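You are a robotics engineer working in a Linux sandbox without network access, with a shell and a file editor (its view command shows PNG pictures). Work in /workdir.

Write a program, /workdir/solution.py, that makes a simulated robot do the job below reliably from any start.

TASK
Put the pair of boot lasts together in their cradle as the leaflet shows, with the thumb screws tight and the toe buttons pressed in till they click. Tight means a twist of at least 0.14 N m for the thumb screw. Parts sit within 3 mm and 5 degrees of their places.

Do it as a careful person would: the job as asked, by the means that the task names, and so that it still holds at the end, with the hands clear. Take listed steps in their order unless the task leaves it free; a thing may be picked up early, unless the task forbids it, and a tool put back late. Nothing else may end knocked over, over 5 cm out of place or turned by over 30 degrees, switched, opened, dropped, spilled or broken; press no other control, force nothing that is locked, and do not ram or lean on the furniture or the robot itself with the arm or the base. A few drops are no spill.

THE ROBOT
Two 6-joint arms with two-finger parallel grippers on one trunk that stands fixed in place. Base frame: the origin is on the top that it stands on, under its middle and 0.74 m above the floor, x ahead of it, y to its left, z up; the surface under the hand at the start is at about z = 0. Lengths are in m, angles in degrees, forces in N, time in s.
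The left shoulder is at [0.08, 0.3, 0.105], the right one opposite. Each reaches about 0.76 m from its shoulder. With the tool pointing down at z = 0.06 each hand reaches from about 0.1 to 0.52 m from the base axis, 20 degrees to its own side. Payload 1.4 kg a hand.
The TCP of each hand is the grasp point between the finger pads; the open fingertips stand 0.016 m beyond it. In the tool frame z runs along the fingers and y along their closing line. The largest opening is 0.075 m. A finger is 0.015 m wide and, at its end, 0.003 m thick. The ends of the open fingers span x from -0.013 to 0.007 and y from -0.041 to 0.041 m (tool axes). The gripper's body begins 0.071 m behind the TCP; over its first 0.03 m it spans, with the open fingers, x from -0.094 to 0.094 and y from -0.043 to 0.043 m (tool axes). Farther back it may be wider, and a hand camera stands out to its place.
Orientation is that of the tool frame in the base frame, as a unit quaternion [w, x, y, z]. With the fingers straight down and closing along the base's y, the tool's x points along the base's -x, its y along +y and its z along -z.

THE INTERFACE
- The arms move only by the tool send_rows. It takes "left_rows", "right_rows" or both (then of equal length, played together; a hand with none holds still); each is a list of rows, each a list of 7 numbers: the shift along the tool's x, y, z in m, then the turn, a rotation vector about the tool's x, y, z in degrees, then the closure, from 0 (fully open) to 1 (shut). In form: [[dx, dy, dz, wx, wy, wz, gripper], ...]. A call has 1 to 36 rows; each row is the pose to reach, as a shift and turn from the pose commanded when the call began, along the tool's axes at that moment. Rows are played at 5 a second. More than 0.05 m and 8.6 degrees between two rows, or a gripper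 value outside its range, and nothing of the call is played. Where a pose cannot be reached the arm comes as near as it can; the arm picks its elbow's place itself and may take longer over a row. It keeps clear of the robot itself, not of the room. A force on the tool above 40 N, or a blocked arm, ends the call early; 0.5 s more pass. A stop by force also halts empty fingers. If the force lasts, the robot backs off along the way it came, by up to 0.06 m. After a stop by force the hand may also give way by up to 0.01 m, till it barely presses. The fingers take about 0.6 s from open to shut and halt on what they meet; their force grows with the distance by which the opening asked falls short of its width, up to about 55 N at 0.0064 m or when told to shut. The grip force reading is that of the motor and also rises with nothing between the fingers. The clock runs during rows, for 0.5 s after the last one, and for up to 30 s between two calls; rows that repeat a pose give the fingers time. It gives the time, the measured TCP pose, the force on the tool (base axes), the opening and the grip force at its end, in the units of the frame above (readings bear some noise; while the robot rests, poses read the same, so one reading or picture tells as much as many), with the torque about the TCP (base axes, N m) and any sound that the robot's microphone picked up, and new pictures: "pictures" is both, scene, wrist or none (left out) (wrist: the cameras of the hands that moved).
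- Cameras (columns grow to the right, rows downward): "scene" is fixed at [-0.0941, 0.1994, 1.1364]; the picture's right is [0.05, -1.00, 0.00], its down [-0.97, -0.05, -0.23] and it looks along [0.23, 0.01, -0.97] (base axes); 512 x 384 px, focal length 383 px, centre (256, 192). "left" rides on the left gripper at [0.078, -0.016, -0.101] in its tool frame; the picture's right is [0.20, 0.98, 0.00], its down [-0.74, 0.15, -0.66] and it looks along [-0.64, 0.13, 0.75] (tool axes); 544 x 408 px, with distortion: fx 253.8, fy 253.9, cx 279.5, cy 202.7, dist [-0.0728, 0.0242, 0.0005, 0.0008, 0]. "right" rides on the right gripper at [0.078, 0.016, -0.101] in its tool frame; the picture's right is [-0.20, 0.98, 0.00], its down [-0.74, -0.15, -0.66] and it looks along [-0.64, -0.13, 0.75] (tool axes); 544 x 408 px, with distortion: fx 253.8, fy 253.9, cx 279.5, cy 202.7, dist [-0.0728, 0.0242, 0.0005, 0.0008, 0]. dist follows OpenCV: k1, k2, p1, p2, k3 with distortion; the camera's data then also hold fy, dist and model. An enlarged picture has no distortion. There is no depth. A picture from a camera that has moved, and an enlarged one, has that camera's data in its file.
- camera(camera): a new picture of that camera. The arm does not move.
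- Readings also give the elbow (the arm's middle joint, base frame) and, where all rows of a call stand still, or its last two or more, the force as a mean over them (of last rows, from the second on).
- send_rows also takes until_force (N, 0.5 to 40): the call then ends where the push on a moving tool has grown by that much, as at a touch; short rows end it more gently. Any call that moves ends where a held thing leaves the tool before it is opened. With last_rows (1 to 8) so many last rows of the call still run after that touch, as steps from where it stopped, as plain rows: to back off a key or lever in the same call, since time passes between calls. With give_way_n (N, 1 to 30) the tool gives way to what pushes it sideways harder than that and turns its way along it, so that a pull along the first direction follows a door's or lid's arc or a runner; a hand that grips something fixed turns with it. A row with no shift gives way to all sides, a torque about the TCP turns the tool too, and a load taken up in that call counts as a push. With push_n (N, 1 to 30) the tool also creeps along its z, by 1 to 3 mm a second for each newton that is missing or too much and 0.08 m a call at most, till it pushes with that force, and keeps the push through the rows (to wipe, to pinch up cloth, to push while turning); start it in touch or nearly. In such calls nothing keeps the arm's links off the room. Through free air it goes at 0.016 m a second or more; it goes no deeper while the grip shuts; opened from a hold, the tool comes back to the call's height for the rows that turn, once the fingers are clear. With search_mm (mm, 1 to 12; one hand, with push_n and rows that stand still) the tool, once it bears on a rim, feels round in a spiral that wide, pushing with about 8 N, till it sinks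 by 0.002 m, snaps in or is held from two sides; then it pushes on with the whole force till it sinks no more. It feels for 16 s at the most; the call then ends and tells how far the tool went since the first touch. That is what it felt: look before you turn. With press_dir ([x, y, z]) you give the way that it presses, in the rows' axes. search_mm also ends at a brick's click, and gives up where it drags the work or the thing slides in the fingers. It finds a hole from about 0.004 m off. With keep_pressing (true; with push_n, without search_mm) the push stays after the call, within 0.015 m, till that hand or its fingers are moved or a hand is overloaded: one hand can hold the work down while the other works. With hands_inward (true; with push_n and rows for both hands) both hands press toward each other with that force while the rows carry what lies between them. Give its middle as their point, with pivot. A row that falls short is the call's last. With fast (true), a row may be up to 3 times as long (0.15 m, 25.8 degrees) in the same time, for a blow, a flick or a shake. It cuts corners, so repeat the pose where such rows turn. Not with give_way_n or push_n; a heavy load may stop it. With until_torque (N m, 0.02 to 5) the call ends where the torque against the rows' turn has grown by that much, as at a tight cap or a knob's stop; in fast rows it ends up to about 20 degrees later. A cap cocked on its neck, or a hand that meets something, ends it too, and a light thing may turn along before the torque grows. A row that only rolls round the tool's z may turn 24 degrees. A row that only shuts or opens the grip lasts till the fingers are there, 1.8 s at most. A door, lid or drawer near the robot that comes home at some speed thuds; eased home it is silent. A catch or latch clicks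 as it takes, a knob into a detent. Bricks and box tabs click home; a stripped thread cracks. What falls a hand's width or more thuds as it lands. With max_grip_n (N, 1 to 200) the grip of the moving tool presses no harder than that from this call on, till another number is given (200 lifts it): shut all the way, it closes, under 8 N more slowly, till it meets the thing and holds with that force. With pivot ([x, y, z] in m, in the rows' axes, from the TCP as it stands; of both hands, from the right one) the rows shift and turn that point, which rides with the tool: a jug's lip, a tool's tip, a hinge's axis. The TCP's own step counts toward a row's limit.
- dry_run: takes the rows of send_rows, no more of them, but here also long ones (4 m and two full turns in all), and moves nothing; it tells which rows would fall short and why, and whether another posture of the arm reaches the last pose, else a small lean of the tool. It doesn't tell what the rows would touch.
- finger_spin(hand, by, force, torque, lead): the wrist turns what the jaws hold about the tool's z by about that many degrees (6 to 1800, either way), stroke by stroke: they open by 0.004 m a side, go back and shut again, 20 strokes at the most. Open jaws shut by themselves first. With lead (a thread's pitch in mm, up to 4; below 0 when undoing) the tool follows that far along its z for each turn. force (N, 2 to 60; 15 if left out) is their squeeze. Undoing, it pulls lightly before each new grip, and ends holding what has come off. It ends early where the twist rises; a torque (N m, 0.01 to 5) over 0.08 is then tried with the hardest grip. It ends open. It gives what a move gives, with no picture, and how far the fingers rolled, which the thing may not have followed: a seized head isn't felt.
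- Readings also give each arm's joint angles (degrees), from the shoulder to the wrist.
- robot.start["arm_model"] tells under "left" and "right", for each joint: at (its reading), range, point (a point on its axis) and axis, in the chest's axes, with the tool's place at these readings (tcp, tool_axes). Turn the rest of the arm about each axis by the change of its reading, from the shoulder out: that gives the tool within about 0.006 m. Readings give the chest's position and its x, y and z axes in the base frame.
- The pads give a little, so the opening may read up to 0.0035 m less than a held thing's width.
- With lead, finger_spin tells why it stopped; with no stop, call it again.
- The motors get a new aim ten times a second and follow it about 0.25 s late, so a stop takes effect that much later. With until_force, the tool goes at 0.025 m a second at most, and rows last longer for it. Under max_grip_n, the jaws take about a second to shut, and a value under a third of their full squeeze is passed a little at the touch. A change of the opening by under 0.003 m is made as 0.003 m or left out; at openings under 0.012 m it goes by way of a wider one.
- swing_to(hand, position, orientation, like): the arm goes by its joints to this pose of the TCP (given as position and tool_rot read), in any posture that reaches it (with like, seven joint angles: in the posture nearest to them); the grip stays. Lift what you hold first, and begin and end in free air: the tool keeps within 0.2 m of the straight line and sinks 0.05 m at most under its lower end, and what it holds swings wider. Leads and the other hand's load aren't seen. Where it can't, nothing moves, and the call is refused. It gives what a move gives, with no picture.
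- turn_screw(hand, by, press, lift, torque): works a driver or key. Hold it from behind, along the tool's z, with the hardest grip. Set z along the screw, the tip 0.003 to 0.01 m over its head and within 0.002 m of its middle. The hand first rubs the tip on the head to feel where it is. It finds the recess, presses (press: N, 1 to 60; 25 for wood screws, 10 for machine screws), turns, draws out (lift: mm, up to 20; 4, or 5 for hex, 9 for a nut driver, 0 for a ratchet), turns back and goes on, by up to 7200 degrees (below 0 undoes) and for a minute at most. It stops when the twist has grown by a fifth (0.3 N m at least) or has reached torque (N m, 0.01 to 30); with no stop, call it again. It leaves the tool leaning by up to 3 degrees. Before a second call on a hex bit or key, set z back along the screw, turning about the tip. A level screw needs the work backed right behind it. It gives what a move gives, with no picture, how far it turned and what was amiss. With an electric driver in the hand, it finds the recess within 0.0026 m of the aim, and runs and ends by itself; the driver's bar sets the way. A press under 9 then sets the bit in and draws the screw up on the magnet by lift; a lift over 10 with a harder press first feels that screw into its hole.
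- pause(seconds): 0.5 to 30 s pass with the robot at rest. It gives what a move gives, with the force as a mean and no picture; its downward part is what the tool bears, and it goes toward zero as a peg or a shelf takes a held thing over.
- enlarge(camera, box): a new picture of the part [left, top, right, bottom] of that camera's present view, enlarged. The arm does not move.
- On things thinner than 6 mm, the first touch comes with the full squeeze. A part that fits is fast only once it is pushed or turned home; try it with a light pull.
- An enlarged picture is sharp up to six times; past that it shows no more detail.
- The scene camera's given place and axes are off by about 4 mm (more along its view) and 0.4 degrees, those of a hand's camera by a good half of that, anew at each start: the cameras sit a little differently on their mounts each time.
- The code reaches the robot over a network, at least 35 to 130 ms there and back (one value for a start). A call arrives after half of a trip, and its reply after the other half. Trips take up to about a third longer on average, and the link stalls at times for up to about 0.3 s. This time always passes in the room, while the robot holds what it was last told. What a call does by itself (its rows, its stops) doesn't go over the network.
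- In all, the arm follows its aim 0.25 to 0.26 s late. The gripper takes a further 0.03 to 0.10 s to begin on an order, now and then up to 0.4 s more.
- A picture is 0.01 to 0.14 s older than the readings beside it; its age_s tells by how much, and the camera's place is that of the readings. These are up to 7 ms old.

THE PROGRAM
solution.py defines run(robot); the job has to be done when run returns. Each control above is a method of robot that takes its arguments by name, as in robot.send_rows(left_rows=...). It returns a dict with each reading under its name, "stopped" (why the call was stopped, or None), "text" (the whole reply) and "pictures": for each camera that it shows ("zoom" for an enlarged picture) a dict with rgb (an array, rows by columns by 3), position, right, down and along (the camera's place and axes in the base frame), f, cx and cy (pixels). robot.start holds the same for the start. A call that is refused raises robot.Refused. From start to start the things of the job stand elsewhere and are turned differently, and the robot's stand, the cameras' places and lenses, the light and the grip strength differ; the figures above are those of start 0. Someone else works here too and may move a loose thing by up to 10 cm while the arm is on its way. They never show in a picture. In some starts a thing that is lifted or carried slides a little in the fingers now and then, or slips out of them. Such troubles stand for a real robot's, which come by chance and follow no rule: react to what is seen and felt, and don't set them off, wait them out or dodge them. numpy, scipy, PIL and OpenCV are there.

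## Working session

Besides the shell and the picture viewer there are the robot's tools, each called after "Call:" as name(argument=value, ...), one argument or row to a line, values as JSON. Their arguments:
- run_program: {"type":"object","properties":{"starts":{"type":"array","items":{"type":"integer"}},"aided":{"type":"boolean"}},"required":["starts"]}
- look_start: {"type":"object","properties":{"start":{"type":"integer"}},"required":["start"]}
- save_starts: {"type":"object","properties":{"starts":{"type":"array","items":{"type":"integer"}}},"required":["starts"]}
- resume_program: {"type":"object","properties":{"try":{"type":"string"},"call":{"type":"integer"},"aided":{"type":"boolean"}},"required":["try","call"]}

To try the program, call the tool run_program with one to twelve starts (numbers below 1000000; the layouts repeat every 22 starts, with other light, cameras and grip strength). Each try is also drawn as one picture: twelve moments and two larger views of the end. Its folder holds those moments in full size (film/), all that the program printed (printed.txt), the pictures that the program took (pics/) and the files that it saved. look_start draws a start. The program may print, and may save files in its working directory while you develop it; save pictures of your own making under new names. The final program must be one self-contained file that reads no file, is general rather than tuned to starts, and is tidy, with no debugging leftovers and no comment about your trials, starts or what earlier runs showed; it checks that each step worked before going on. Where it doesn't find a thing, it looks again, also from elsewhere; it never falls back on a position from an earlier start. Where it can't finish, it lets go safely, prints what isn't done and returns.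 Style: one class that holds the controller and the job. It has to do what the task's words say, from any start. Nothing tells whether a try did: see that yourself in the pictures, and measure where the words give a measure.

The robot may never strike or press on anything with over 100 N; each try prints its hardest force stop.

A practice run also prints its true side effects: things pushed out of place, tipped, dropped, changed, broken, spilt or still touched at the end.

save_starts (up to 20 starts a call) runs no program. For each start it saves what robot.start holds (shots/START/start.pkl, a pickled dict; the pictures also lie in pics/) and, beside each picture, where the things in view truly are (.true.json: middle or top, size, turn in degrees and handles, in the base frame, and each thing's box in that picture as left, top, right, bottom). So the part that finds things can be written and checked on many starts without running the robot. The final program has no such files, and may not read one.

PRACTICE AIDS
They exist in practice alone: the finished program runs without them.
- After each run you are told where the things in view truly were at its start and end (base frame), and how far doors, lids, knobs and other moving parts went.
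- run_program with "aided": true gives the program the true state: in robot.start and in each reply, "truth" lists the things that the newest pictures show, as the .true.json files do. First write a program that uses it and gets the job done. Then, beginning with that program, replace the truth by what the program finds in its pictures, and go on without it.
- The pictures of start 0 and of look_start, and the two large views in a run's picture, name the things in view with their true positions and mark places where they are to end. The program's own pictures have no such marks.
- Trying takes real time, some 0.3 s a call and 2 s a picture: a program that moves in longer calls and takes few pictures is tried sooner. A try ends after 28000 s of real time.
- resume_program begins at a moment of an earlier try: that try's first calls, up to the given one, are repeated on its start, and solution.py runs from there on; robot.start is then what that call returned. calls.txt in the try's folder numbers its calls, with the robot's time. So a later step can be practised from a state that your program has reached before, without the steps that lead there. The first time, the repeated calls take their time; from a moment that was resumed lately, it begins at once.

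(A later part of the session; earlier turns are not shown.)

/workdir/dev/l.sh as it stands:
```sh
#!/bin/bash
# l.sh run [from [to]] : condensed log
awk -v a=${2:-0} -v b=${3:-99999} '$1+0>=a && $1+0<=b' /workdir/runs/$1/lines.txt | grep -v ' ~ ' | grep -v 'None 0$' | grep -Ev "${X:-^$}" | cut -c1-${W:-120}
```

Call:
run_program(
  starts=[2,5,6,18],
  aided=true,
)

```text
start 2: the program ran to its end; ended at 1258 s after 814 calls; force stops 0; side effects: none; picture: runs/030_start2/film.png
truly, at the start (base frame, m): left forepart middle [0.252, -0.02, 0.031], turned -177.0 degrees; left heel part middle [0.417, -0.014, 0.049], turned -177.0 degrees; left instep block middle [0.509, -0.109, 0.024], turned 177.0 degrees; steel thimble middle [0.156, 0.065, 0.021], turned 162.0 degrees; right forepart middle [0.221, 0.396, 0.031], turned 170.0 degrees; right heel part middle [0.417, 0.374, 0.049], turned 177.0 degrees; right instep block middle [0.523, 0.487, 0.024], turned -165.0 degrees; steel thimble middle [0.292, 0.124, 0.026], turned 80.0 degrees; thumb screw middle [0.106, -0.125, 0.007], turned -179.0 degrees; red toe button middle [0.25, -0.202, 0.007], turned 97.0 degrees; thumb screw middle [0.072, 0.174, 0.008], turned 28.0 degrees; blue toe button middle [0.339, 0.538, 0.007], turned -114.0 degrees; thumb nut middle [0.468, -0.318, 0.027], turned 90.0 degrees; brass size insert middle [0.385, -0.335, 0.008], turned -90.0 degrees; black tread block middle [0.386, -0.251, 0.01], turned -101.0 degrees; guide pin middle [0.468, -0.258, 0.027], turned 90.0 degrees
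truly, at the end (base frame, m): left forepart middle [0.277, 0.122, 0.036], turned 180.0 degrees; left heel part middle [0.401, 0.117, 0.054], turned 179.0 degrees; left instep block middle [0.34, 0.12, 0.079], turned 179.0 degrees; steel thimble middle [0.433, 0.237, 0.09], turned -138.0 degrees; right forepart middle [0.277, 0.237, 0.036], turned 180.0 degrees; right heel part middle [0.401, 0.241, 0.054], turned 180.0 degrees; right instep block middle [0.34, 0.239, 0.079], turned 180.0 degrees; steel thimble middle [0.432, 0.12, 0.09], turned 138.0 degrees; thumb screw middle [0.368, 0.122, 0.082], turned -62.0 degrees; red toe button middle [0.249, 0.122, 0.041], turned 178.0 degrees; thumb screw middle [0.369, 0.237, 0.082], turned 117.0 degrees; blue toe button middle [0.25, 0.237, 0.041], turned -164.0 degrees; guide pin middle [0.468, -0.258, 0.027], turned 90.0 degrees; black tread block middle [0.386, -0.251, 0.01], turned -101.0 degrees; orange tread block middle [0.3, -0.25, 0.01], turned -43.0 degrees; leaflet middle [0.597, 0.18, 0.133], turned -90.0 degrees
STOP 429  None ["right hand out of reach, approached as far as the arm can: row 1 (row 1: the arm would meet the robot's body; short by 0.003 m and 0.0 degrees)"]
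Both lasts are assembled in the cradle.

start 5: the program ran to its end; ended at 1746 s after 1019 calls; force stops 0; side effects: none; picture: runs/030_start5/film.png
truly, at the start (base frame, m): left forepart middle [0.081, 0.127, 0.031], turned -16.0 degrees; left heel part middle [0.354, 0.172, 0.049], turned -173.0 degrees; left instep block middle [0.363, -0.006, 0.024], turned -178.0 degrees; steel thimble middle [0.451, 0.024, 0.021], turned -115.0 degrees; right forepart middle [0.136, 0.527, 0.031], turned 41.0 degrees; right heel part middle [0.36, 0.506, 0.049], turned 165.0 degrees; right instep block middle [0.377, 0.649, 0.024], turned 179.0 degrees; steel thimble middle [0.249, 0.299, 0.026], turned -6.0 degrees; thumb screw middle [0.221, 0.201, 0.014], turned -52.0 degrees; red toe button middle [0.271, 0.261, 0.012], turned -97.0 degrees; thumb screw middle [0.495, 0.587, 0.008], turned -155.0 degrees; blue mould frame middle [0.368, -0.4, 0.016], turned -90.0 degrees; thumb nut middle [0.418, -0.168, 0.027], turned 90.0 degrees; brass size insert middle [0.335, -0.185, 0.008], turned -90.0 degrees; leaflet middle [0.547, -0.4, 0.133], turned -90.0 degrees; guide pin middle [0.418, -0.108, 0.027], turned 90.0 degrees
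truly, at the end (base frame, m): left forepart middle [0.228, 0.273, 0.036], turned 180.0 degrees; left heel part middle [0.353, 0.268, 0.054], turned 179.0 degrees; left instep block middle [0.291, 0.271, 0.079], turned 180.0 degrees; steel thimble middle [0.384, 0.387, 0.09], turned -71.0 degrees; right forepart middle [0.228, 0.389, 0.036], turned 180.0 degrees; right heel part middle [0.353, 0.392, 0.054], turned 179.0 degrees; right instep block middle [0.291, 0.391, 0.079], turned 180.0 degrees; steel thimble middle [0.384, 0.272, 0.09], turned 9.0 degrees; thumb screw middle [0.32, 0.388, 0.082], turned 145.0 degrees; red toe button middle [0.201, 0.273, 0.041], turned -98.0 degrees; thumb screw middle [0.32, 0.273, 0.082], turned -138.0 degrees; blue toe button middle [0.201, 0.389, 0.041], turned 137.0 degrees; leaflet middle [0.547, 0.33, 0.133], turned -90.0 degrees; thumb nut middle [0.418, -0.168, 0.027], turned 90.0 degrees; leaflet middle [0.547, -0.4, 0.133], turned -90.0 degrees; blue mould frame middle [0.368, -0.4, 0.016], turned -90.0 degrees
STOP 1013  stopped in row 6 (left hand): the force on the tool changed by as much as was asked; the commanded pose now lies on the row's line, as far along as the tool got []
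Not done: left heel (not in place)

start 6: the program ran to its end; ended at 1124 s after 768 calls; force stops 0; side effects: none; picture: runs/030_start6/film.png
truly, at the start (base frame, m): left forepart middle [0.213, 0.202, 0.031], turned 168.0 degrees; left heel part middle [0.417, 0.186, 0.049], turned -177.0 degrees; left instep block middle [0.474, 0.083, 0.024], turned -170.0 degrees; steel thimble middle [0.372, 0.009, 0.021], turned -143.0 degrees; right forepart middle [0.206, 0.569, 0.031], turned -28.0 degrees; right heel part middle [0.406, 0.566, 0.049], turned -176.0 degrees; right instep block middle [0.467, 0.672, 0.024], turned 150.0 degrees; steel thimble middle [0.422, 0.752, 0.021], turned 13.0 degrees; thumb screw middle [0.063, 0.102, 0.008], turned -160.0 degrees; thumb screw middle [0.33, 0.751, 0.007], turned 67.0 degrees; blue mould frame middle [0.418, -0.35, 0.016], turned -90.0 degrees; brass size insert middle [0.385, -0.135, 0.008], turned -90.0 degrees; leaflet middle [0.597, -0.35, 0.133], turned -90.0 degrees; leaflet middle [0.597, 0.38, 0.133], turned -90.0 degrees; thumb nut middle [0.468, -0.118, 0.027], turned 90.0 degrees; black tread block middle [0.301, -0.135, 0.01], turned -97.0 degrees
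truly, at the end (base frame, m): left forepart middle [0.278, 0.323, 0.036], turned 180.0 degrees; left heel part middle [0.403, 0.318, 0.054], turned 179.0 degrees; left instep block middle [0.341, 0.321, 0.079], turned -180.0 degrees; steel thimble middle [0.434, 0.322, 0.09], turned -84.0 degrees; right forepart middle [0.279, 0.439, 0.036], turned 180.0 degrees; right heel part middle [0.403, 0.442, 0.054], turned 179.0 degrees; right instep block middle [0.342, 0.44, 0.079], turned 179.0 degrees; steel thimble middle [0.434, 0.437, 0.09], turned -63.0 degrees; thumb screw middle [0.37, 0.438, 0.082], turned -170.0 degrees; thumb screw middle [0.37, 0.322, 0.082], turned 78.0 degrees; blue toe button middle [0.251, 0.439, 0.041], turned 163.0 degrees; leaflet middle [0.597, 0.38, 0.133], turned -90.0 degrees; thumb nut middle [0.468, -0.118, 0.027], turned 90.0 degrees; brass size insert middle [0.385, -0.135, 0.008], turned -90.0 degrees; black tread block middle [0.301, -0.135, 0.01], turned -97.0 degrees; guide pin middle [0.468, -0.058, 0.027], turned 90.0 degrees
STOP 304  stopped in row 6 (left hand): the held thing left the tool; the commanded pose is now the measured one []
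STOP 349  stopped in row 10 (left hand): the held thing left the tool; the commanded pose is now the measured one []
Both lasts are assembled in the cradle.

start 18: the program ran to its end; ended at 1867 s after 1397 calls; force stops 3, the hardest at 40 N; side effects: none; picture: runs/030_start18/film.png
truly, at the start (base frame, m): left forepart middle [0.213, 0.212, 0.031], turned 177.0 degrees; left heel part middle [0.417, 0.186, 0.049], turned -177.0 degrees; left instep block middle [0.407, 0.06, 0.024], turned -179.0 degrees; steel thimble middle [0.237, 0.094, 0.021], turned -127.0 degrees; right forepart middle [0.099, 0.524, 0.031], turned 60.0 degrees; right heel part middle [0.381, 0.583, 0.049], turned -174.0 degrees; thumb screw middle [0.597, 0.112, 0.008], turned -142.0 degrees; red toe button middle [0.513, 0.104, 0.007], turned 123.0 degrees; thumb screw middle [0.105, 0.723, 0.008], turned 44.0 degrees; blue mould frame middle [0.418, -0.35, 0.016], turned -90.0 degrees; brass size insert middle [0.385, -0.135, 0.008], turned -90.0 degrees; leaflet middle [0.597, -0.35, 0.133], turned -90.0 degrees; thumb nut middle [0.468, -0.118, 0.027], turned 90.0 degrees; leaflet middle [0.587, 0.473, 0.133], turned -87.0 degrees; guide pin middle [0.468, -0.058, 0.027], turned 90.0 degrees; black tread block middle [0.215, -0.136, 0.01], turned -56.0 degrees
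truly, at the end (base frame, m): left forepart middle [0.278, 0.323, 0.036], turned -180.0 degrees; left heel part middle [0.403, 0.319, 0.054], turned 180.0 degrees; left instep block middle [0.341, 0.321, 0.079], turned -180.0 degrees; right forepart middle [0.252, 0.446, 0.043], turned 177.0 degrees; right heel part middle [0.377, 0.444, 0.057], turned 177.0 degrees; right instep block middle [0.316, 0.443, 0.084], turned 178.0 degrees; steel thimble middle [0.445, 0.781, 0.009], turned -77.0 degrees; thumb screw middle [0.345, 0.44, 0.086], turned 143.0 degrees; thumb nut middle [0.468, -0.118, 0.027], turned 90.0 degrees; brass size insert middle [0.385, -0.135, 0.008], turned -90.0 degrees; black tread block middle [0.301, -0.135, 0.01], turned -97.0 degrees; blue mould frame middle [0.418, -0.35, 0.016], turned -90.0 degrees; leaflet middle [0.597, -0.35, 0.133], turned -90.0 degrees; leaflet middle [0.587, 0.473, 0.133], turned -87.0 degrees; black tread block middle [0.21, -0.048, 0.01], turned -117.0 degrees
STOP 554  stopped in row 1 (left hand): the force on the tool passed its limit at 40 N (the readings are from after the stop); the commanded pose is now the measured one []
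STOP 569  None ["left hand out of reach, approached as far as the arm can: row 3 (row 3: the arm can't take that pose from this posture; short by 0.008 m and 1.0 degre"]
STOP 572  None ['left hand out of reach, approached as far as the arm can: row 2 (row 2: joint 3 at its end (1 is at the shoulder); short by 0.012 m and 4.0 degrees)']
STOP 575  None ['left hand out of reach, approached as far as the arm can: row 4 (row 4: joint 3 at its end (1 is at the shoulder); short by 0.005 m and 2.0 degrees)']
STOP 578  stopped in row 20 (left hand): the arm was blocked; the commanded pose is now the measured one []
Not done: right thimble (not in place)
```

```bash
cd /workdir/dev; cat ../tmp/t19.txt; X='stage|aim |stroke|in hand|closed|lean|proud' ./l.sh 030_start5 | tail -60
```

```text
11 thimble 84 [0.341 0.235] 0 NONE 2
11 thimble 84 [0.341 0.235] 100 NONE 3
11 thimble 84 [0.341 0.235] 200 NONE 2
11 screw 180 [0.049 0.142] 0 l11.1/-30>122*0 l2.9/-22*0 37
11 thimble 180 [0.341 0.235] 0 NONE 3
2 thimble 84 [0.156 0.065] 0 r2.2/9*0 2
2 thimble 84 [0.156 0.065] 100 r1.8/9*0 2
2 thimble 84 [0.156 0.065] 200 l3.1/9*0 3
2 screw 180 [ 0.08  -0.125] 0 l11.1/23>122*0 l2.9/-15*0 49
2 thimble 180 [0.156 0.065] 0 l11.0/-38>122*2 l1.4/16*0 44
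575 DONE left screw
575 move right screw (left 2.8 None 34 0)
607 seated? right screw [-0.0 -0.1 4.3 0.1 -0.0 0.0]
607 over right screw left 23
674 snap right screw t 1252
674 DONE right screw
674 move left thimble (left 0.4 None 33 0)
710 seated? left thimble [-0.1 -0.0 -0.5 0.0 1.8 -0.0]
710 snap left thimble t 1293
710 DONE left thimble
710 move right thimble (left 0.3 None 33 0)
743 seated? right thimble [-0.0 0.2 0.2 -0.3 1.7 0.0]
743 snap right thimble t 1327
743 DONE right thimble
745 move left button (right 5.8 None 24 0)
771 move left button (right 6 None 24 0)
787 reg 8 0.522 55.3 [-0.2 1.9 -2.7 0.7 -0.1 0.6]
794 reg 8 0.506 1.85 [-0.26 0.98 -0.25 0.27 0.16 0.05]
795 move left button (right 6.5 None 24 0)
798 reg 8 0.576 114 [-2.6 -5.9 9.0 0.8 0.9 0.1]
808 reg 8 0.558 48.9 [3.2 4.3 -5.1 0.8 -0.3 -0.3]
817 reg 1 0.515 5.91 [0.87 -1.08 0.60 -0.23 0.10 0.10]
822 reg 1 0.539 3.55 [-0.73 0.25 0.39 -0.04 0.15 -0.19]
829 reg 1 0.512 5.22 [-0.22 0.27 -0.02 0.02 0.17 -0.37]
834 reg 1 0.494 7.84 [-1.03 0.11 0.23 0.12 0.13 -0.37]
838 feel
839 pushed 8 None [202.6 264.3 59.8] (-1.2 -5 9)
843 reg 1 0.509 3.38 [-0.47 0.29 0.44 0.14 0.02 -0.27]
848 reg 1 0.516 1.61 [-0.20 0.39 -0.14 0.04 0.08 -0.16]
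854 feel
855 pushed 8 None [194.1 265.4 69.2] (-2.6 2 8)
859 reg 1 0.486 0.412 [0.54 0.05 0.46 0.08 0.01 -0.13]
862 reg 1 0.52 0.944 [-0.70 0.25 -0.36 0.00 0.04 -0.03]
866 feel
867 pushed 8 None [195.1 266.9 67.2] (-1.9 3.6 8.9)
871 reg 1 0.522 1.46 [-0.57 0.90 0.43 0.12 0.03 -0.06]
876 reg 1 0.525 0.219 [0.18 -0.15 -0.18 0.02 0.08 -0.07]
882 feel
883 pushed 8 None [191.9 267.7 66.1] (1 1.2 9.2)
887 reg 1 0.523 0.411 [-0.37 0.52 0.56 0.11 0.05 0.01]
892 reg 1 0.497 0.282 [-0.17 0.29 -0.33 0.02 0.08 0.02]
901 reg 1 0.488 1.01 [0.14 0.40 -0.57 -0.06 0.13 -0.05]
902 seated? left button [-0.12 -0.03 -0.05 0.13 -0.32 0.02]
904 over left button left 0.992
916 pushed 14 snap [207.2 275.5 66.1] (1.1 1.7 15)
922 seated? left button [0.76 0.42 -0.33 -0.19 -0.30 0.00]
922 snap left button t 1594
922 DONE left button
922 move right button (left 9.2 90 24 0)
948 move right button (left 4.6 None 24 0)
979 seated? right button [-0.35 0.06 0.11 0.14 -0.38 -0.02]
979 over right button left 0.228
989 pushed 14 snap [202.7 393.5 66.1] (1.7 1.5 13.8)
995 seated? right button [-0.08 0.40 -0.14 -0.11 -0.34 -0.01]
995 snap right button t 1678
995 DONE right button
1001 move left heel (left 0.7 None 75 0)
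1012 reg 8 0.541 1.64 [-0.34 0.38 0.62 0.19 0.05 0.17]
1012 snap left heel t 1704
1012 FAILED left heel
```

View /workdir/runs/030_start18/film.png

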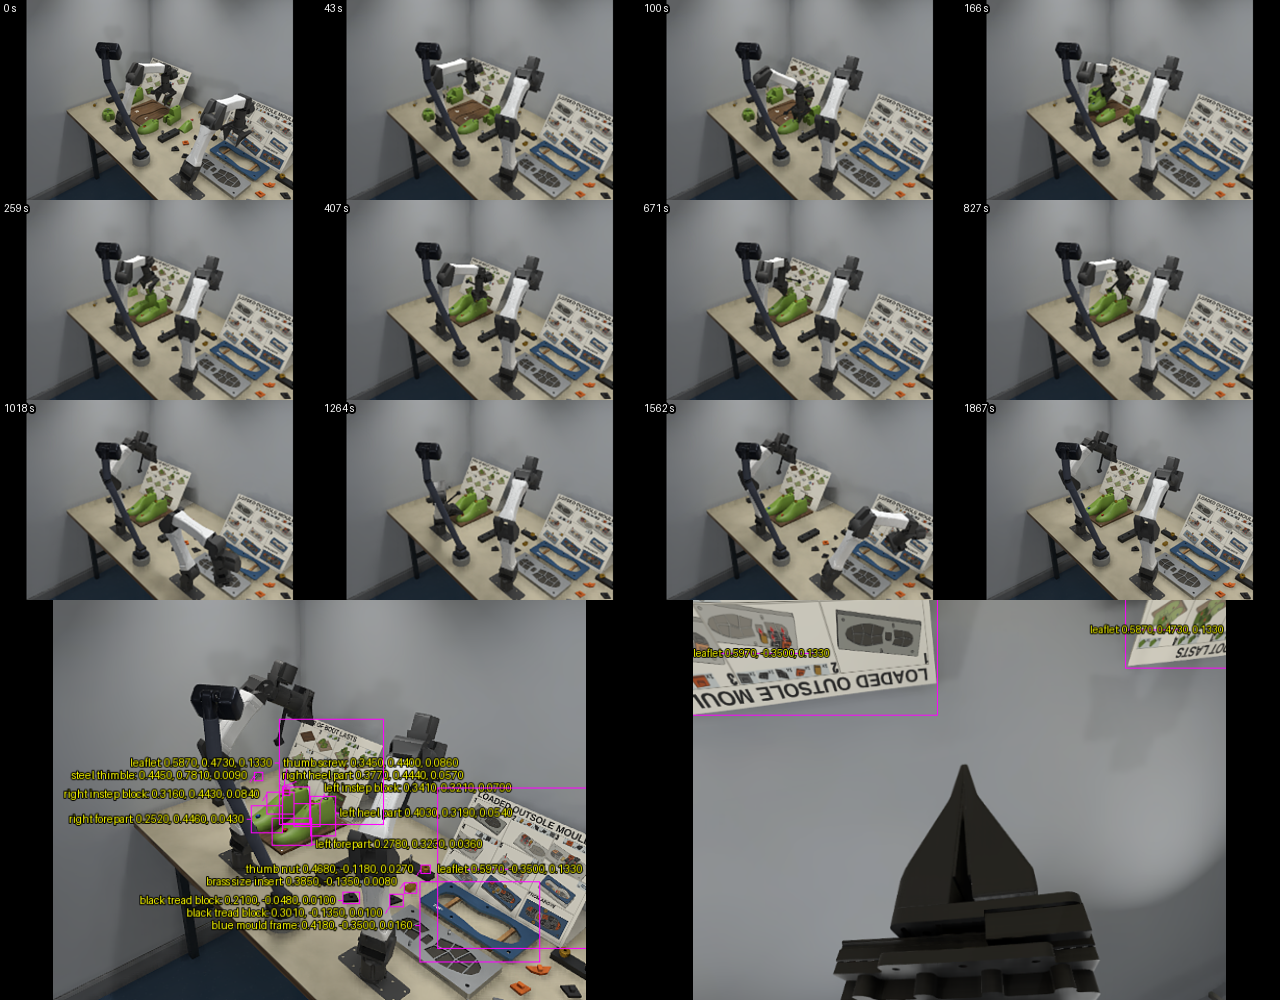

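```bash
cd /workdir/dev; X='stage|aim |stroke|in hand|lean|proud|reg |snap' W=150 ./l.sh 030_start18 | head -120
```

```text
11 fore ((l 0.77) (r 0.42))
11 heel ((r 0.86) (l 0.54))
14 fore ((r 0.87) (l 0.41) (l 0.41))
16 right button None [0.28 0.75 0.01] 0.62 1
19 instep ((l 0.89) (r 0.49))
19 instep ((l 0.22))
21 left button None [0.52 0.10 0.01] 0.57 1
24 heel ((l 0.91) (r 0.44))
34 left screw None [0.10 0.70 0.01] 0.9 1
41 left thimble hollow [0.25 0.09 0.04] 0.64 1
50 instep ((r 0.9) (r 0.9) (l 0.61))
54 right thimble hollow [0.43 0.76 0.04] 0.68 1
63 right screw None [0.63 0.13 0.01] 0.6 2
68 move left fore (left 0.3 None 42 0)
76 closed left fore 0.0254 [0.0004 0.0003 0.0004 0.0012 0.0002 0.0010]
96 seated? left fore [0.55 -0.39 -0.02 0.38 0.01 -0.10]
96 DONE left fore
96 move right fore (left 9 0 42 0)
103 closed right fore 0.0062 [-0.0014 -0.0000 0.0002 -0.0016 0.0015 0.0021]
114 move right fore (left 0.4 None 42 0)
121 closed right fore 0.0254 [-0.0000 0.0000 0.0006 0.0010 -0.0023 -0.0012]
141 seated? right fore [0.39 -0.35 0.43 0.03 -0.22 0.20]
141 DONE right fore
141 move left heel (left 0.8 None 75 0)
149 closed left heel 0.0583 [0.0001 0.0010 -0.0009 0.0019 -0.0010 -0.0030]
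173 seated? left heel [0.46 -0.01 -0.25 0.25 -0.19 0.03]
173 DONE left heel
173 move right heel (left 1.1 None 75 0)
181 closed right heel 0.0583 [-0.0004 0.0005 0.0004 0.0016 0.0031 0.0003]
206 seated? right heel [0.09 -0.12 -0.27 0.31 -0.28 -0.11]
206 DONE right heel
206 move left instep (left 0.8 None 72 0)
216 closed left instep 0.0562 [0.0002 -0.0006 0.0015 -0.0016 -0.0015 0.0004]
239 seated? left instep [0.68 -0.00 0.16 0.11 -0.02 0.06]
239 DONE left instep
239 move right instep (left 1.6 None 72 0)
248 closed right instep 0.0581 [-0.0018 -0.0012 0.0038 -0.0077 0.0045 -0.0003]
271 seated? right instep [-0.17 -0.06 0.05 0.22 -0.08 -0.65]
271 DONE right instep
271 move left screw (left 2.8 None 34 0)
282 closed left screw 0.0205 [-0.0008 0.0005 0.0003 -0.0017 -0.0017 -0.0003]
309 seated? left screw [-0.5 0.8 3.1 0.3 0.1 -0.0]
309 over left screw left 23
380 DONE left screw
380 move right screw (left 7.2 82 34 0)
391 closed right screw 0.02 [0.0000 -0.0001 -0.0003 0.0013 0.0022 -0.0038]
405 move right screw (left 3.1 None 34 0)
416 closed right screw 0.0203 [-0.0019 0.0006 0.0005 -0.0000 -0.0023 -0.0021]
442 seated? right screw [-0.2 -0.5 3.5 0.3 -0.1 0.1]
442 over right screw left 23
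508 DONE right screw
508 move left thimble (left 0.4 None 33 0)
519 closed left thimble 0.0197 [0.0004 0.0001 -0.0004 0.0027 0.0049 0.0019]
543 seated? left thimble [0.1 -0.5 0.2 0.1 1.8 -0.0]
543 DONE left thimble
543 move right thimble (left 0.5 None 33 0)
554 closed right thimble 0.0257 [0.0051 0.0098 -0.0116 0.0116 -0.0229 -0.0169]
555 slipped right thimble [0.45 0.76 0.08]
560 barred left [-37.5 50.5 21.0 66.5 117.9 59.3] 9 27 198 row 1: the arm can't take that pose from this posture; short by 0.049 
561 barred left [-40.2 44.2 27.8 67.0 106.7 75.2] 9 27 198 row 1: the arm can't take that pose from this posture; short by 0.056 
562 barred left [-45.0 47.4 22.4 61.6 102.1 91.0] 9 27 204 row 1: the arm can't take that pose from this posture; short by 0.059 
563 barred left [-49.4 32.6 22.9 55.5 92.2 95.4] 9 18 211 row 1: the arm can't take that pose from this posture; short by 0.073 
564 barred left [-50.8 39.1 32.1 55.4 91.0 95.3] 9 11 212 row 1: the arm can't take that pose from this posture; short by 0.064 
565 barred left [-47.2 41.0 24.3 57.3 90.3 96.9] 9 16 209 row 1: the arm can't take that pose from this posture; short by 0.066 
566 barred left [-45.8 39.8 26.9 60.0 105.6 91.4] 9 15 206 row 1: the arm can't take that pose from this posture; short by 0.062 
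567 barred left [-48.3 43.4 23.5 53.4 106.3 92.4] 9 16 214 row 1: the arm can't take that pose from this posture; short by 0.066 
568 barred left [-30.4 34.4 29.9 64.1 105.7 74.9] 9 27 201 row 1: the arm can't take that pose from this posture; short by 0.066 
735 left button None [0.51 0.09 0.01] 0.53 1
824 FAILED right thimble
826 move left button (left 9.9 90 24 0)
838 left button None [0.52 0.10 0.01] 0.65 2
839 move left button (left 10.3 90 24 0)
852 closed left button 0.0124 [-0.0006 0.0001 -0.0007 -0.0047 0.0062 -0.0037]
869 move left button (left 5.1 None 24 0)
879 closed left button 0.0124 [0.0005 0.0006 0.0001 0.0014 -0.0017 0.0023]
915 seated? left button [-0.18 -0.15 0.04 0.68 -0.01 -0.03]
915 over left button left 0.309
932 seated? left button [0.62 0.16 -0.30 -0.10 0.14 -0.02]
932 DONE left button
932 move right button (left 9.1 90 24 0)
936 move right button (left 9.6 90 24 0)
947 move right button (left 10.5 90 24 0)
959 move right button (left 11.3 90 24 0)
974 closed right button 0.0143 [0.0005 0.0007 0.0008 -0.0021 -0.0025 0.0019]
989 right button None [0.39 0.61 0.01] 0.65 1
989 move right button (left 8.8 90 24 0)
1000 closed right button 0.0124 [-0.0015 -0.0019 0.0014 -0.0000 -0.0045 -0.0097]
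1014 right button None [0.18 0.62 0.01] 0.64 2
1014 move right button (left 5.2 None 24 0)
1025 closed right button 0.0124 [0.0010 0.0005 0.0001 0.0030 -0.0025 0.0041]
1048 seated? right button False
1053 seated? right button [-0.1 -2.7 -1.0 1.6 0.2 0.1]
1053 over right button left 0.285
1069 seated? right button [-0.40 0.36 -0.22 -0.17 -0.31 -0.07]
1069 DONE right button
1389 FAILED right thimble
```

```bash
cd /workdir/dev; cat c.py tr.py v.py; ./l.sh 030_start5 995 1020; grep -E '^(99[5-9]|10[01][0-9]) ' ../runs/030_start5/lines.txt | cut -c1-150 | head -40
```

```text
import pickle,sys,numpy as np
np.set_printoptions(precision=1,suppress=True,linewidth=170)
L,T=pickle.load(open(f'/workdir/runs/{sys.argv[1]}/log.pkl','rb'))
lines=open(f'/workdir/runs/{sys.argv[1]}/lines.txt').read().split('\n')
a,b=int(sys.argv[2]),int(sys.argv[3]);base=int(sys.argv[4]) if len(sys.argv)>4 else 0
for i in range(a,b+1):
    e=L[i-base];kw=e['kw'];s=''
    if e['call'] in('send_rows','swing_to','finger_spin'):
        h=kw.get('hand') or ('left' if 'left_rows' in kw else 'right');rows=kw.get(h+'_rows',[[0]*7])
        s='%s n%d d%s q%s p%s F%s o%.1f %s %s'%(h[0],len(rows),np.array(rows[-1][:3])*1000,np.delete(e[h+'_joint angles'],2),np.array(e[h+'_position'])*1000,np.round(e[h+'_wrist_force']).astype(int),e[h+'_opening']*1000,(e['stopped'] or '')[:70],' '.join(l.partition('can: ')[2][:90] for l in e['text'].split('\n') if 'out of reach' in l)+e.get('heard',''))
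    elif e['call']=='dry_run':s=e['text'][:130].replace('\n',' ')
    if e['call'] not in('camera','enlarge'):print(i,e['call'][:5],s)
    for l in lines:
        if l.startswith('%d '%i) and ' ~ ' not in l and not l.endswith('None 0'):print('   >',l[:140])
"tr.py run from to regex : truth changes"
import pickle,sys,re
L,T=pickle.load(open(f'/workdir/runs/{sys.argv[1]}/log.pkl','rb'))
base=int(sys.argv[5]) if len(sys.argv)>5 else 0
seen=set()
for i in range(int(sys.argv[2]),min(int(sys.argv[3])+1,len(L)+base)):
    out=[]
    for t in L[i-base].get('truth') or []:
        k=(t['name'],tuple(t['centre']),t.get('tilt'),t['yaw'])
        if re.search(sys.argv[4],t['name']) and k not in seen:seen.add(k);out.append('%s %s y%d t%d'%(''.join(w[0] for w in t['name'].split()),[round(c*1000) for c in t['centre']],t['yaw'],t.get('tilt',0)))
    if out:print(i,L[i-base]['call'][:6],'; '.join(out))
"v.py run calls : list calls, montage of their pictures"
from lib import *
L,T=load(sys.argv[1]);ims=[];lab=[];base=int(open(glob.glob(f'/workdir/runs/{sys.argv[1]}*/lines.txt')[0]).readline().split()[0]) if os.environ.get('B') is None else 0
base=int(os.environ.get('B',0))
for i in eval(sys.argv[2]):
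    e=L[i-base]
    for p in e['pictures'].values():ims.append(overlay(e,p));lab.append(str(i))
    if 'left_opening' in e and not os.environ.get('Q'):
        h='right' if 'right_rows' in e['kw'] or e['kw'].get('hand')=='right' else 'left';r=e['kw'].get(h+'_rows',[])
        print(i,e['call'][:5],h[0],len(r),'t%.0f'%e['time'],(np.array(e[h+'_position'])*1000).round(1),'F',np.round(e[h+'_wrist_force']),'o%.1f g%.0f'%(e[h+'_opening']*1000,e[h+'_grip_force']),(e['stopped'] or '')[:60],e.get('sound',''))
if os.path.exists('/workdir/tmp/m.png'):os.remove('/workdir/tmp/m.png')
if ims:montage(ims,'/workdir/tmp/m.png',int(sys.argv[3]) if len(sys.argv)>3 else 4,float(sys.argv[4]) if len(sys.argv)>4 else .62,lab)
995 seated? right button [-0.08 0.40 -0.14 -0.11 -0.34 -0.01]
995 snap right button t 1678
995 DONE right button
1001 move left heel (left 0.7 None 75 0)
1010 closed left heel 0.0577 [0.0000 -0.0004 -0.0002 -0.0044 0.0015 0.0005]
1012 reg 8 0.541 1.64 [-0.34 0.38 0.62 0.19 0.05 0.17]
1012 in hand [0.00 -0.37 -0.21 -0.25 0.09 0.03]
1012 snap left heel t 1704
1012 FAILED left heel
995 seated? right button [-0.08 0.40 -0.14 -0.11 -0.34 -0.01]
995 snap right button t 1678
995 DONE right button
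997 ~ 0.85 [0.21 0.15 0.11 0.22 -0.29 -0.17] [-0.4 2.3 0.3] [-20.0 19.9 -15.6 -4.2 -49.3 39.8]
1000 ~ 0.85 [-0.21 -0.34 0.34 -0.58 0.24 0.43] [0.35 -0.84 -0.06] [0.2 6.9 -15.6 4.0 14.6 45.4]
1001 move left heel (left 0.7 None 75 0)
1003 ~ 0.85 [-0.10 0.19 -0.40 0.30 0.15 -0.13] [-0.04 -1.02 -0.67] [59.6 -8.3 5.4 -0.3 33.4 -95.3]
1006 ~ 0.6 [-0.23 0.01 -0.08 0.19 0.06 -0.20] [0.49 -1.19 -0.24] [0.3 0.9 11.2 -12.0 -0.2 0.8]
1008 ~ 0.6 [0.15 0.04 -0.20 0.08 -0.28 -0.17] [-0.6 1.6 -0.6] [0.1 1.4 2.9 -4.0 0.3 0.2]
1009 ~ 0.6 [0.10 -0.07 0.12 -0.12 0.29 0.16] [0.08 -0.12 0.23] [0.18 0.03 -0.18 0.05 -0.27 -0.20]
1010 closed left heel 0.0577 [0.0000 -0.0004 -0.0002 -0.0044 0.0015 0.0005]
1011 ~ 0.4 [0.17 -1.29 -1.30 1.37 -0.10 0.08] [0.0 0.9 -11.7] [-0.0 -1.4 -8.8 10.2 -0.0 -0.0]
1012 reg 8 0.541 1.64 [-0.34 0.38 0.62 0.19 0.05 0.17]
1012 in hand [0.00 -0.37 -0.21 -0.25 0.09 0.03]
1012 snap left heel t 1704
1012 FAILED left heel
1013 ~ 0 [-0.1 0.3 1.3 -1.6 0.1 -0.2] [-0.2 -0.1 7.3] [0.0 1.5 7.5 -9.1 0.0 0.0]
1015 ~ 0 [0.00 -0.00 -0.00 0.12 -0.00 0.00] [0.37 0.03 -0.01] [0.0000 0.0000 0.0000 0.0000 0.0000 0.0000]
1017 ~ 0.4 [0.09 0.36 0.93 -0.86 -0.01 0.02] [-0.5 0.3 5.8] [-0.1 -3.0 -13.6 16.6 -0.0 -0.1]
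1019 ~ 0.85 [0.11 0.83 0.15 0.04 -0.39 -0.08] [-4.8 1.8 5.1] [-3.7 -16.4 -32.9 -4.7 0.3 -3.8]
```

```bash
cd /workdir/dev; python3 c.py 030_start18 543 585 | cut -c1-210; grep -E '^(54[3-9]|55[0-9]) ' ../runs/030_start18/lines.txt | grep '~' | cut -c1-150; python3 tr.py 030_start18 540 1390 'right (fore|heel)|thimble'
```

```text
   > 543 seated? left thimble [0.1 -0.5 0.2 0.1 1.8 -0.0]
   > 543 snap left thimble t 838
   > 543 DONE left thimble
   > 543 move right thimble (left 0.5 None 33 0)
544 dry_r every row is in reach
545 send_ l n13 d[ 73.  400.3  68.2] q[-47.8  43.3  60.1  42.  101.6  10.7] p[413.  726.8  78. ] F[-1 -1  0] o32.7  
548 send_ l n6 d[ 1.6 -0.8 27.1] q[-48.2  47.8  57.1  40.7 101.1  10. ] p[419.3 738.9  56. ] F[-2 -4 -1] o32.7  
551 send_ l n5 d[-0.9  2.2 21. ] q[-48.1  49.9  52.7  45.2 102.2  10.5] p[416.7 738.1  55.7] F[ -8 -16   5] o32.7  
552 send_ l n4 d[ 3.1 -1.6 14.6] q[-47.9  50.3  52.4  44.9 102.5  11.1] p[419.2 739.1  54. ] F[ -9 -20   7] o32.7  
553 send_ l n4 d[-0.6  1.2 11.6] q[-47.8  50.4  53.1  43.6 102.6  10.7] p[421.4 740.1  51.5] F[ -8 -20  10] o32.7  
554 send_ l n3 d[0. 0. 0.] q[-47.1  51.5  52.6  40.8 100.5   9.8] p[438.8 740.8  47.2] F[ 0  0 -1] o25.7 stopped in row 1 (left hand): the force on the tool passed its limit a 
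   > 554 closed right thimble 0.0257 [0.0051 0.0098 -0.0116 0.0116 -0.0229 -0.0169]
555 send_ l n6 d[-28.4  -0.6 -32.7] q[-47.5  55.3  34.1  57.3 102.5  10.4] p[428.2 743.9  94.9] F[1 1 0] o0.0  
   > 555 slipped right thimble [0.45 0.76 0.08]
556 dry_r every row is in reach
557 send_ l n14 d[-107.4  -68.1 -143.7] q[-40.9  48.7  20.2  64.3 112.   98.2] p[505.4 714.1 261.2] F[0 2 0] o0.0  
560 dry_r left hand would fall short: row 1, 2, 3, 4, 5, 6, 7, 8, 9, 10, 11, 12, 13, 14, 15, 16, 17, 18, 19, 20, 21, 22, 23, 24, 25, 26, 27,
   > 560 barred left [-37.5 50.5 21.0 66.5 117.9 59.3] 9 27 198 row 1: the arm can't take that pose from this posture; short by 0.049 
561 dry_r left hand would fall short: row 1, 2, 3, 4, 5, 6, 7, 8, 9, 10, 11, 12, 13, 14, 15, 16, 17, 18, 19, 20, 21, 22, 23, 24, 25, 26, 27,
   > 561 barred left [-40.2 44.2 27.8 67.0 106.7 75.2] 9 27 198 row 1: the arm can't take that pose from this posture; short by 0.056 
562 dry_r left hand would fall short: row 1, 2, 3, 4, 5, 6, 7, 8, 9, 10, 11, 12, 13, 14, 15, 16, 17, 18, 19, 20, 21, 22, 23, 24, 25, 26, 27,
   > 562 barred left [-45.0 47.4 22.4 61.6 102.1 91.0] 9 27 204 row 1: the arm can't take that pose from this posture; short by 0.059 
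563 dry_r left hand would fall short: row 1, 2, 3, 4, 5, 6, 7, 8, 9, 10, 11, 12, 13, 14, 15, 16, 17, 18, 19, 20, 21, 22, 23, 24, 25, 26, 27 
   > 563 barred left [-49.4 32.6 22.9 55.5 92.2 95.4] 9 18 211 row 1: the arm can't take that pose from this posture; short by 0.073 
564 dry_r left hand would fall short: row 1, 2, 3, 4, 5, 6, 7, 8, 9, 10, 11, 12, 13, 14, 15, 16, 17, 18, 19, 20 (row 1: the arm can't take t
   > 564 barred left [-50.8 39.1 32.1 55.4 91.0 95.3] 9 11 212 row 1: the arm can't take that pose from this posture; short by 0.064 
565 dry_r left hand would fall short: row 1, 2, 3, 4, 5, 6, 7, 8, 9, 10, 11, 12, 13, 14, 15, 16, 17, 18, 19, 20, 21, 22, 23, 24, 25 (row 1: 
   > 565 barred left [-47.2 41.0 24.3 57.3 90.3 96.9] 9 16 209 row 1: the arm can't take that pose from this posture; short by 0.066 
566 dry_r left hand would fall short: row 1, 2, 3, 4, 5, 6, 7, 8, 9, 10, 11, 12, 13, 14, 15, 16, 17, 18, 19, 20, 21, 22, 23, 24 (row 1: the 
   > 566 barred left [-45.8 39.8 26.9 60.0 105.6 91.4] 9 15 206 row 1: the arm can't take that pose from this posture; short by 0.062 
567 dry_r left hand would fall short: row 1, 2, 3, 4, 5, 6, 7, 8, 9, 10, 11, 12, 13, 14, 15, 16, 17, 18, 19, 20, 21, 22, 23, 24, 25 (row 1: 
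   > 567 barred left [-48.3 43.4 23.5 53.4 106.3 92.4] 9 16 214 row 1: the arm can't take that pose from this posture; short by 0.066 
568 dry_r left hand would fall short: row 1, 2, 3, 4, 5, 6, 7, 8, 9, 10, 11, 12, 13, 14, 15, 16, 17, 18, 19, 20, 21, 22, 23, 24, 25, 26, 27,
   > 568 barred left [-30.4 34.4 29.9 64.1 105.7 74.9] 9 27 201 row 1: the arm can't take that pose from this posture; short by 0.066 
569 send_ l n10 d[-14.2 -73.8 -74.8] q[-40.6  48.4  14.8  64.8 112.4  98.1] p[504.3 711.6 299.1] F[0 0 0] o0.0  row 3 (row 3: the arm can't take that pose from this posture; short by 0.008 m and 1.0 deg
570 swing l n1 d[0 0 0] q[-42.2  44.3  12.4  61.5 107.4  95.8] p[495.1 705.9 366. ] F[0 0 0] o0.0  
571 dry_r every row is in reach
572 send_ l n22 d[  72.3  147.5 -415.2] q[-41.   49.9   4.3  68.8 106.9  88.8] p[501.9 693.1 331.9] F[0 0 0] o0.0  row 2 (row 2: joint 3 at its end (1 is at the shoulder); short by 0.012 m and 4.0 degrees)
573 swing l n1 d[0 0 0] q[-42.9  44.9   8.7  63.7 101.3  86.4] p[495.3 691.1 370.1] F[-1 -1 -2] o0.0  
574 send_ l n5 d[-14.2 -30.6 -14.7] q[-43.5  44.1   7.8  61.3 102.1  93.6] p[490.5 697.8 399.2] F[0 0 1] o0.0  
575 send_ l n8 d[ -5.2 -62.2 -42.6] q[-44.1  43.8   5.8  58.   99.8  92.3] p[490.6 696.5 427.2] F[2 1 1] o0.0  row 4 (row 4: joint 3 at its end (1 is at the shoulder); short by 0.005 m and 2.0 degrees)
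576 swing l n1 d[0 0 0] q[-45.9  38.8   9.8  52.9  94.6  90. ] p[477.4 686.7 469. ] F[1 0 0] o0.0  
577 dry_r every row is in reach
578 send_ l n20 d[ 151.5  125.4 -363.5] q[-1.2 19.6  3.4 87.3 84.9 -3.4] p[418.8 295.7 478.6] F[1 1 1] o0.0 stopped in row 20 (left hand): the arm was blocked; the commanded pose 
579 swing l n1 d[0 0 0] q[-3.2 13.7  9.4 81.6 79.3 -5.8] p[403.5 292.8 507.8] F[ 0  0 -1] o0.0  
580 send_ l n13 d[ -56.   109.  -105.1] q[-24.4   9.7   0.8  74.6  88.9  13.4] p[332.2 408.6 595.1] F[ 0  0 -1] o0.0  
581 send_ l n8 d[-67.8 -23.3 -20.8] q[-25.8   6.6   1.8  60.7  84.2  11.2] p[309.3 392.7 663.5] F[ 0  0 -1] o0.0  
582 dry_r every row is in reach
583 send_ l n21 d[445.4 374.6   0.5] q[-35.3  24.8   2.4  66.8  90.1 -26. ] p[396.4 561.7 534.6] F[1 0 4] o0.0  row 7 (row 7: joint 3 at its end (1 is at the shoulder); short by 0.013 m and 2.0 degrees)
584 swing l n1 d[0 0 0] q[-36.6  18.6   9.5  60.6  86.7 -27.4] p[382.3 552.  565.9] F[ 1 -1  0] o0.0  
585 send_ l n7 d[-41.7 -26.7 -33.7] q[-31.1  14.8   8.5  61.3  87.1 -19.1] p[376.1 498.  590.2] F[0 0 0] o0.0  
545 ~ 0.85 [0.05 0.68 -0.56 0.46 -0.31 0.03] [-0.4 0.2 3.6] [-43.2 34.2 -26.6 -21.2 14.2 20.4]
548 ~ 0.6 [-0.17 0.38 -0.43 0.11 0.24 0.00] [1.1 -2.0 1.3] [-0.6 4.8 -3.3 -1.2 -0.2 -0.7]
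551 ~ 0.6 [-0.6 2.1 0.7 -5.1 -1.0 -0.8] [-7.3 -12.7 16.3] [-0.5 4.2 -3.7 -0.6 0.1 -0.4]
552 ~ 0.6 [-0.8 1.7 1.0 -4.8 -1.3 -1.4] [-5.8 -11.4 14.8] [-0.5 2.1 0.7 -5.0 -1.0 -0.8]
553 ~ 0.6 [-0.9 1.6 0.3 -3.5 -1.4 -1.0] [-4.4 -9.8 11.8] [-0.6 1.7 1.0 -4.8 -1.3 -1.4]
555 ~ 0.4 [0.5 -2.0 5.0 -4.7 -2.0 -0.6] [-8.4 1.8 2.2] [0.1 1.8 -13.5 11.8 0.0 0.0]
557 ~ 0.85 [-1.0 -14.8 28.1 -17.3 -2.9 -0.4] [11.2 7.1 -5.9] [5.4 -21.4 14.2 -10.1 6.6 87.4]
540 send_r st [433, 323, 90] y-142 t0; rf [277, 439, 36] y180 t0; rhp [401, 442, 54] y180 t0; st [424, 762, 21] y-82 t0
554 send_r st [445, 781, 9] y-79 t85
555 send_r st [445, 781, 9] y-77 t85
898 send_r st [434, 323, 90] y-142 t0
1044 send_r rf [252, 446, 43] y177 t4; rhp [377, 443, 57] y177 t3
1063 send_r rf [252, 446, 43] y177 t3; rhp [377, 444, 57] y177 t3
```

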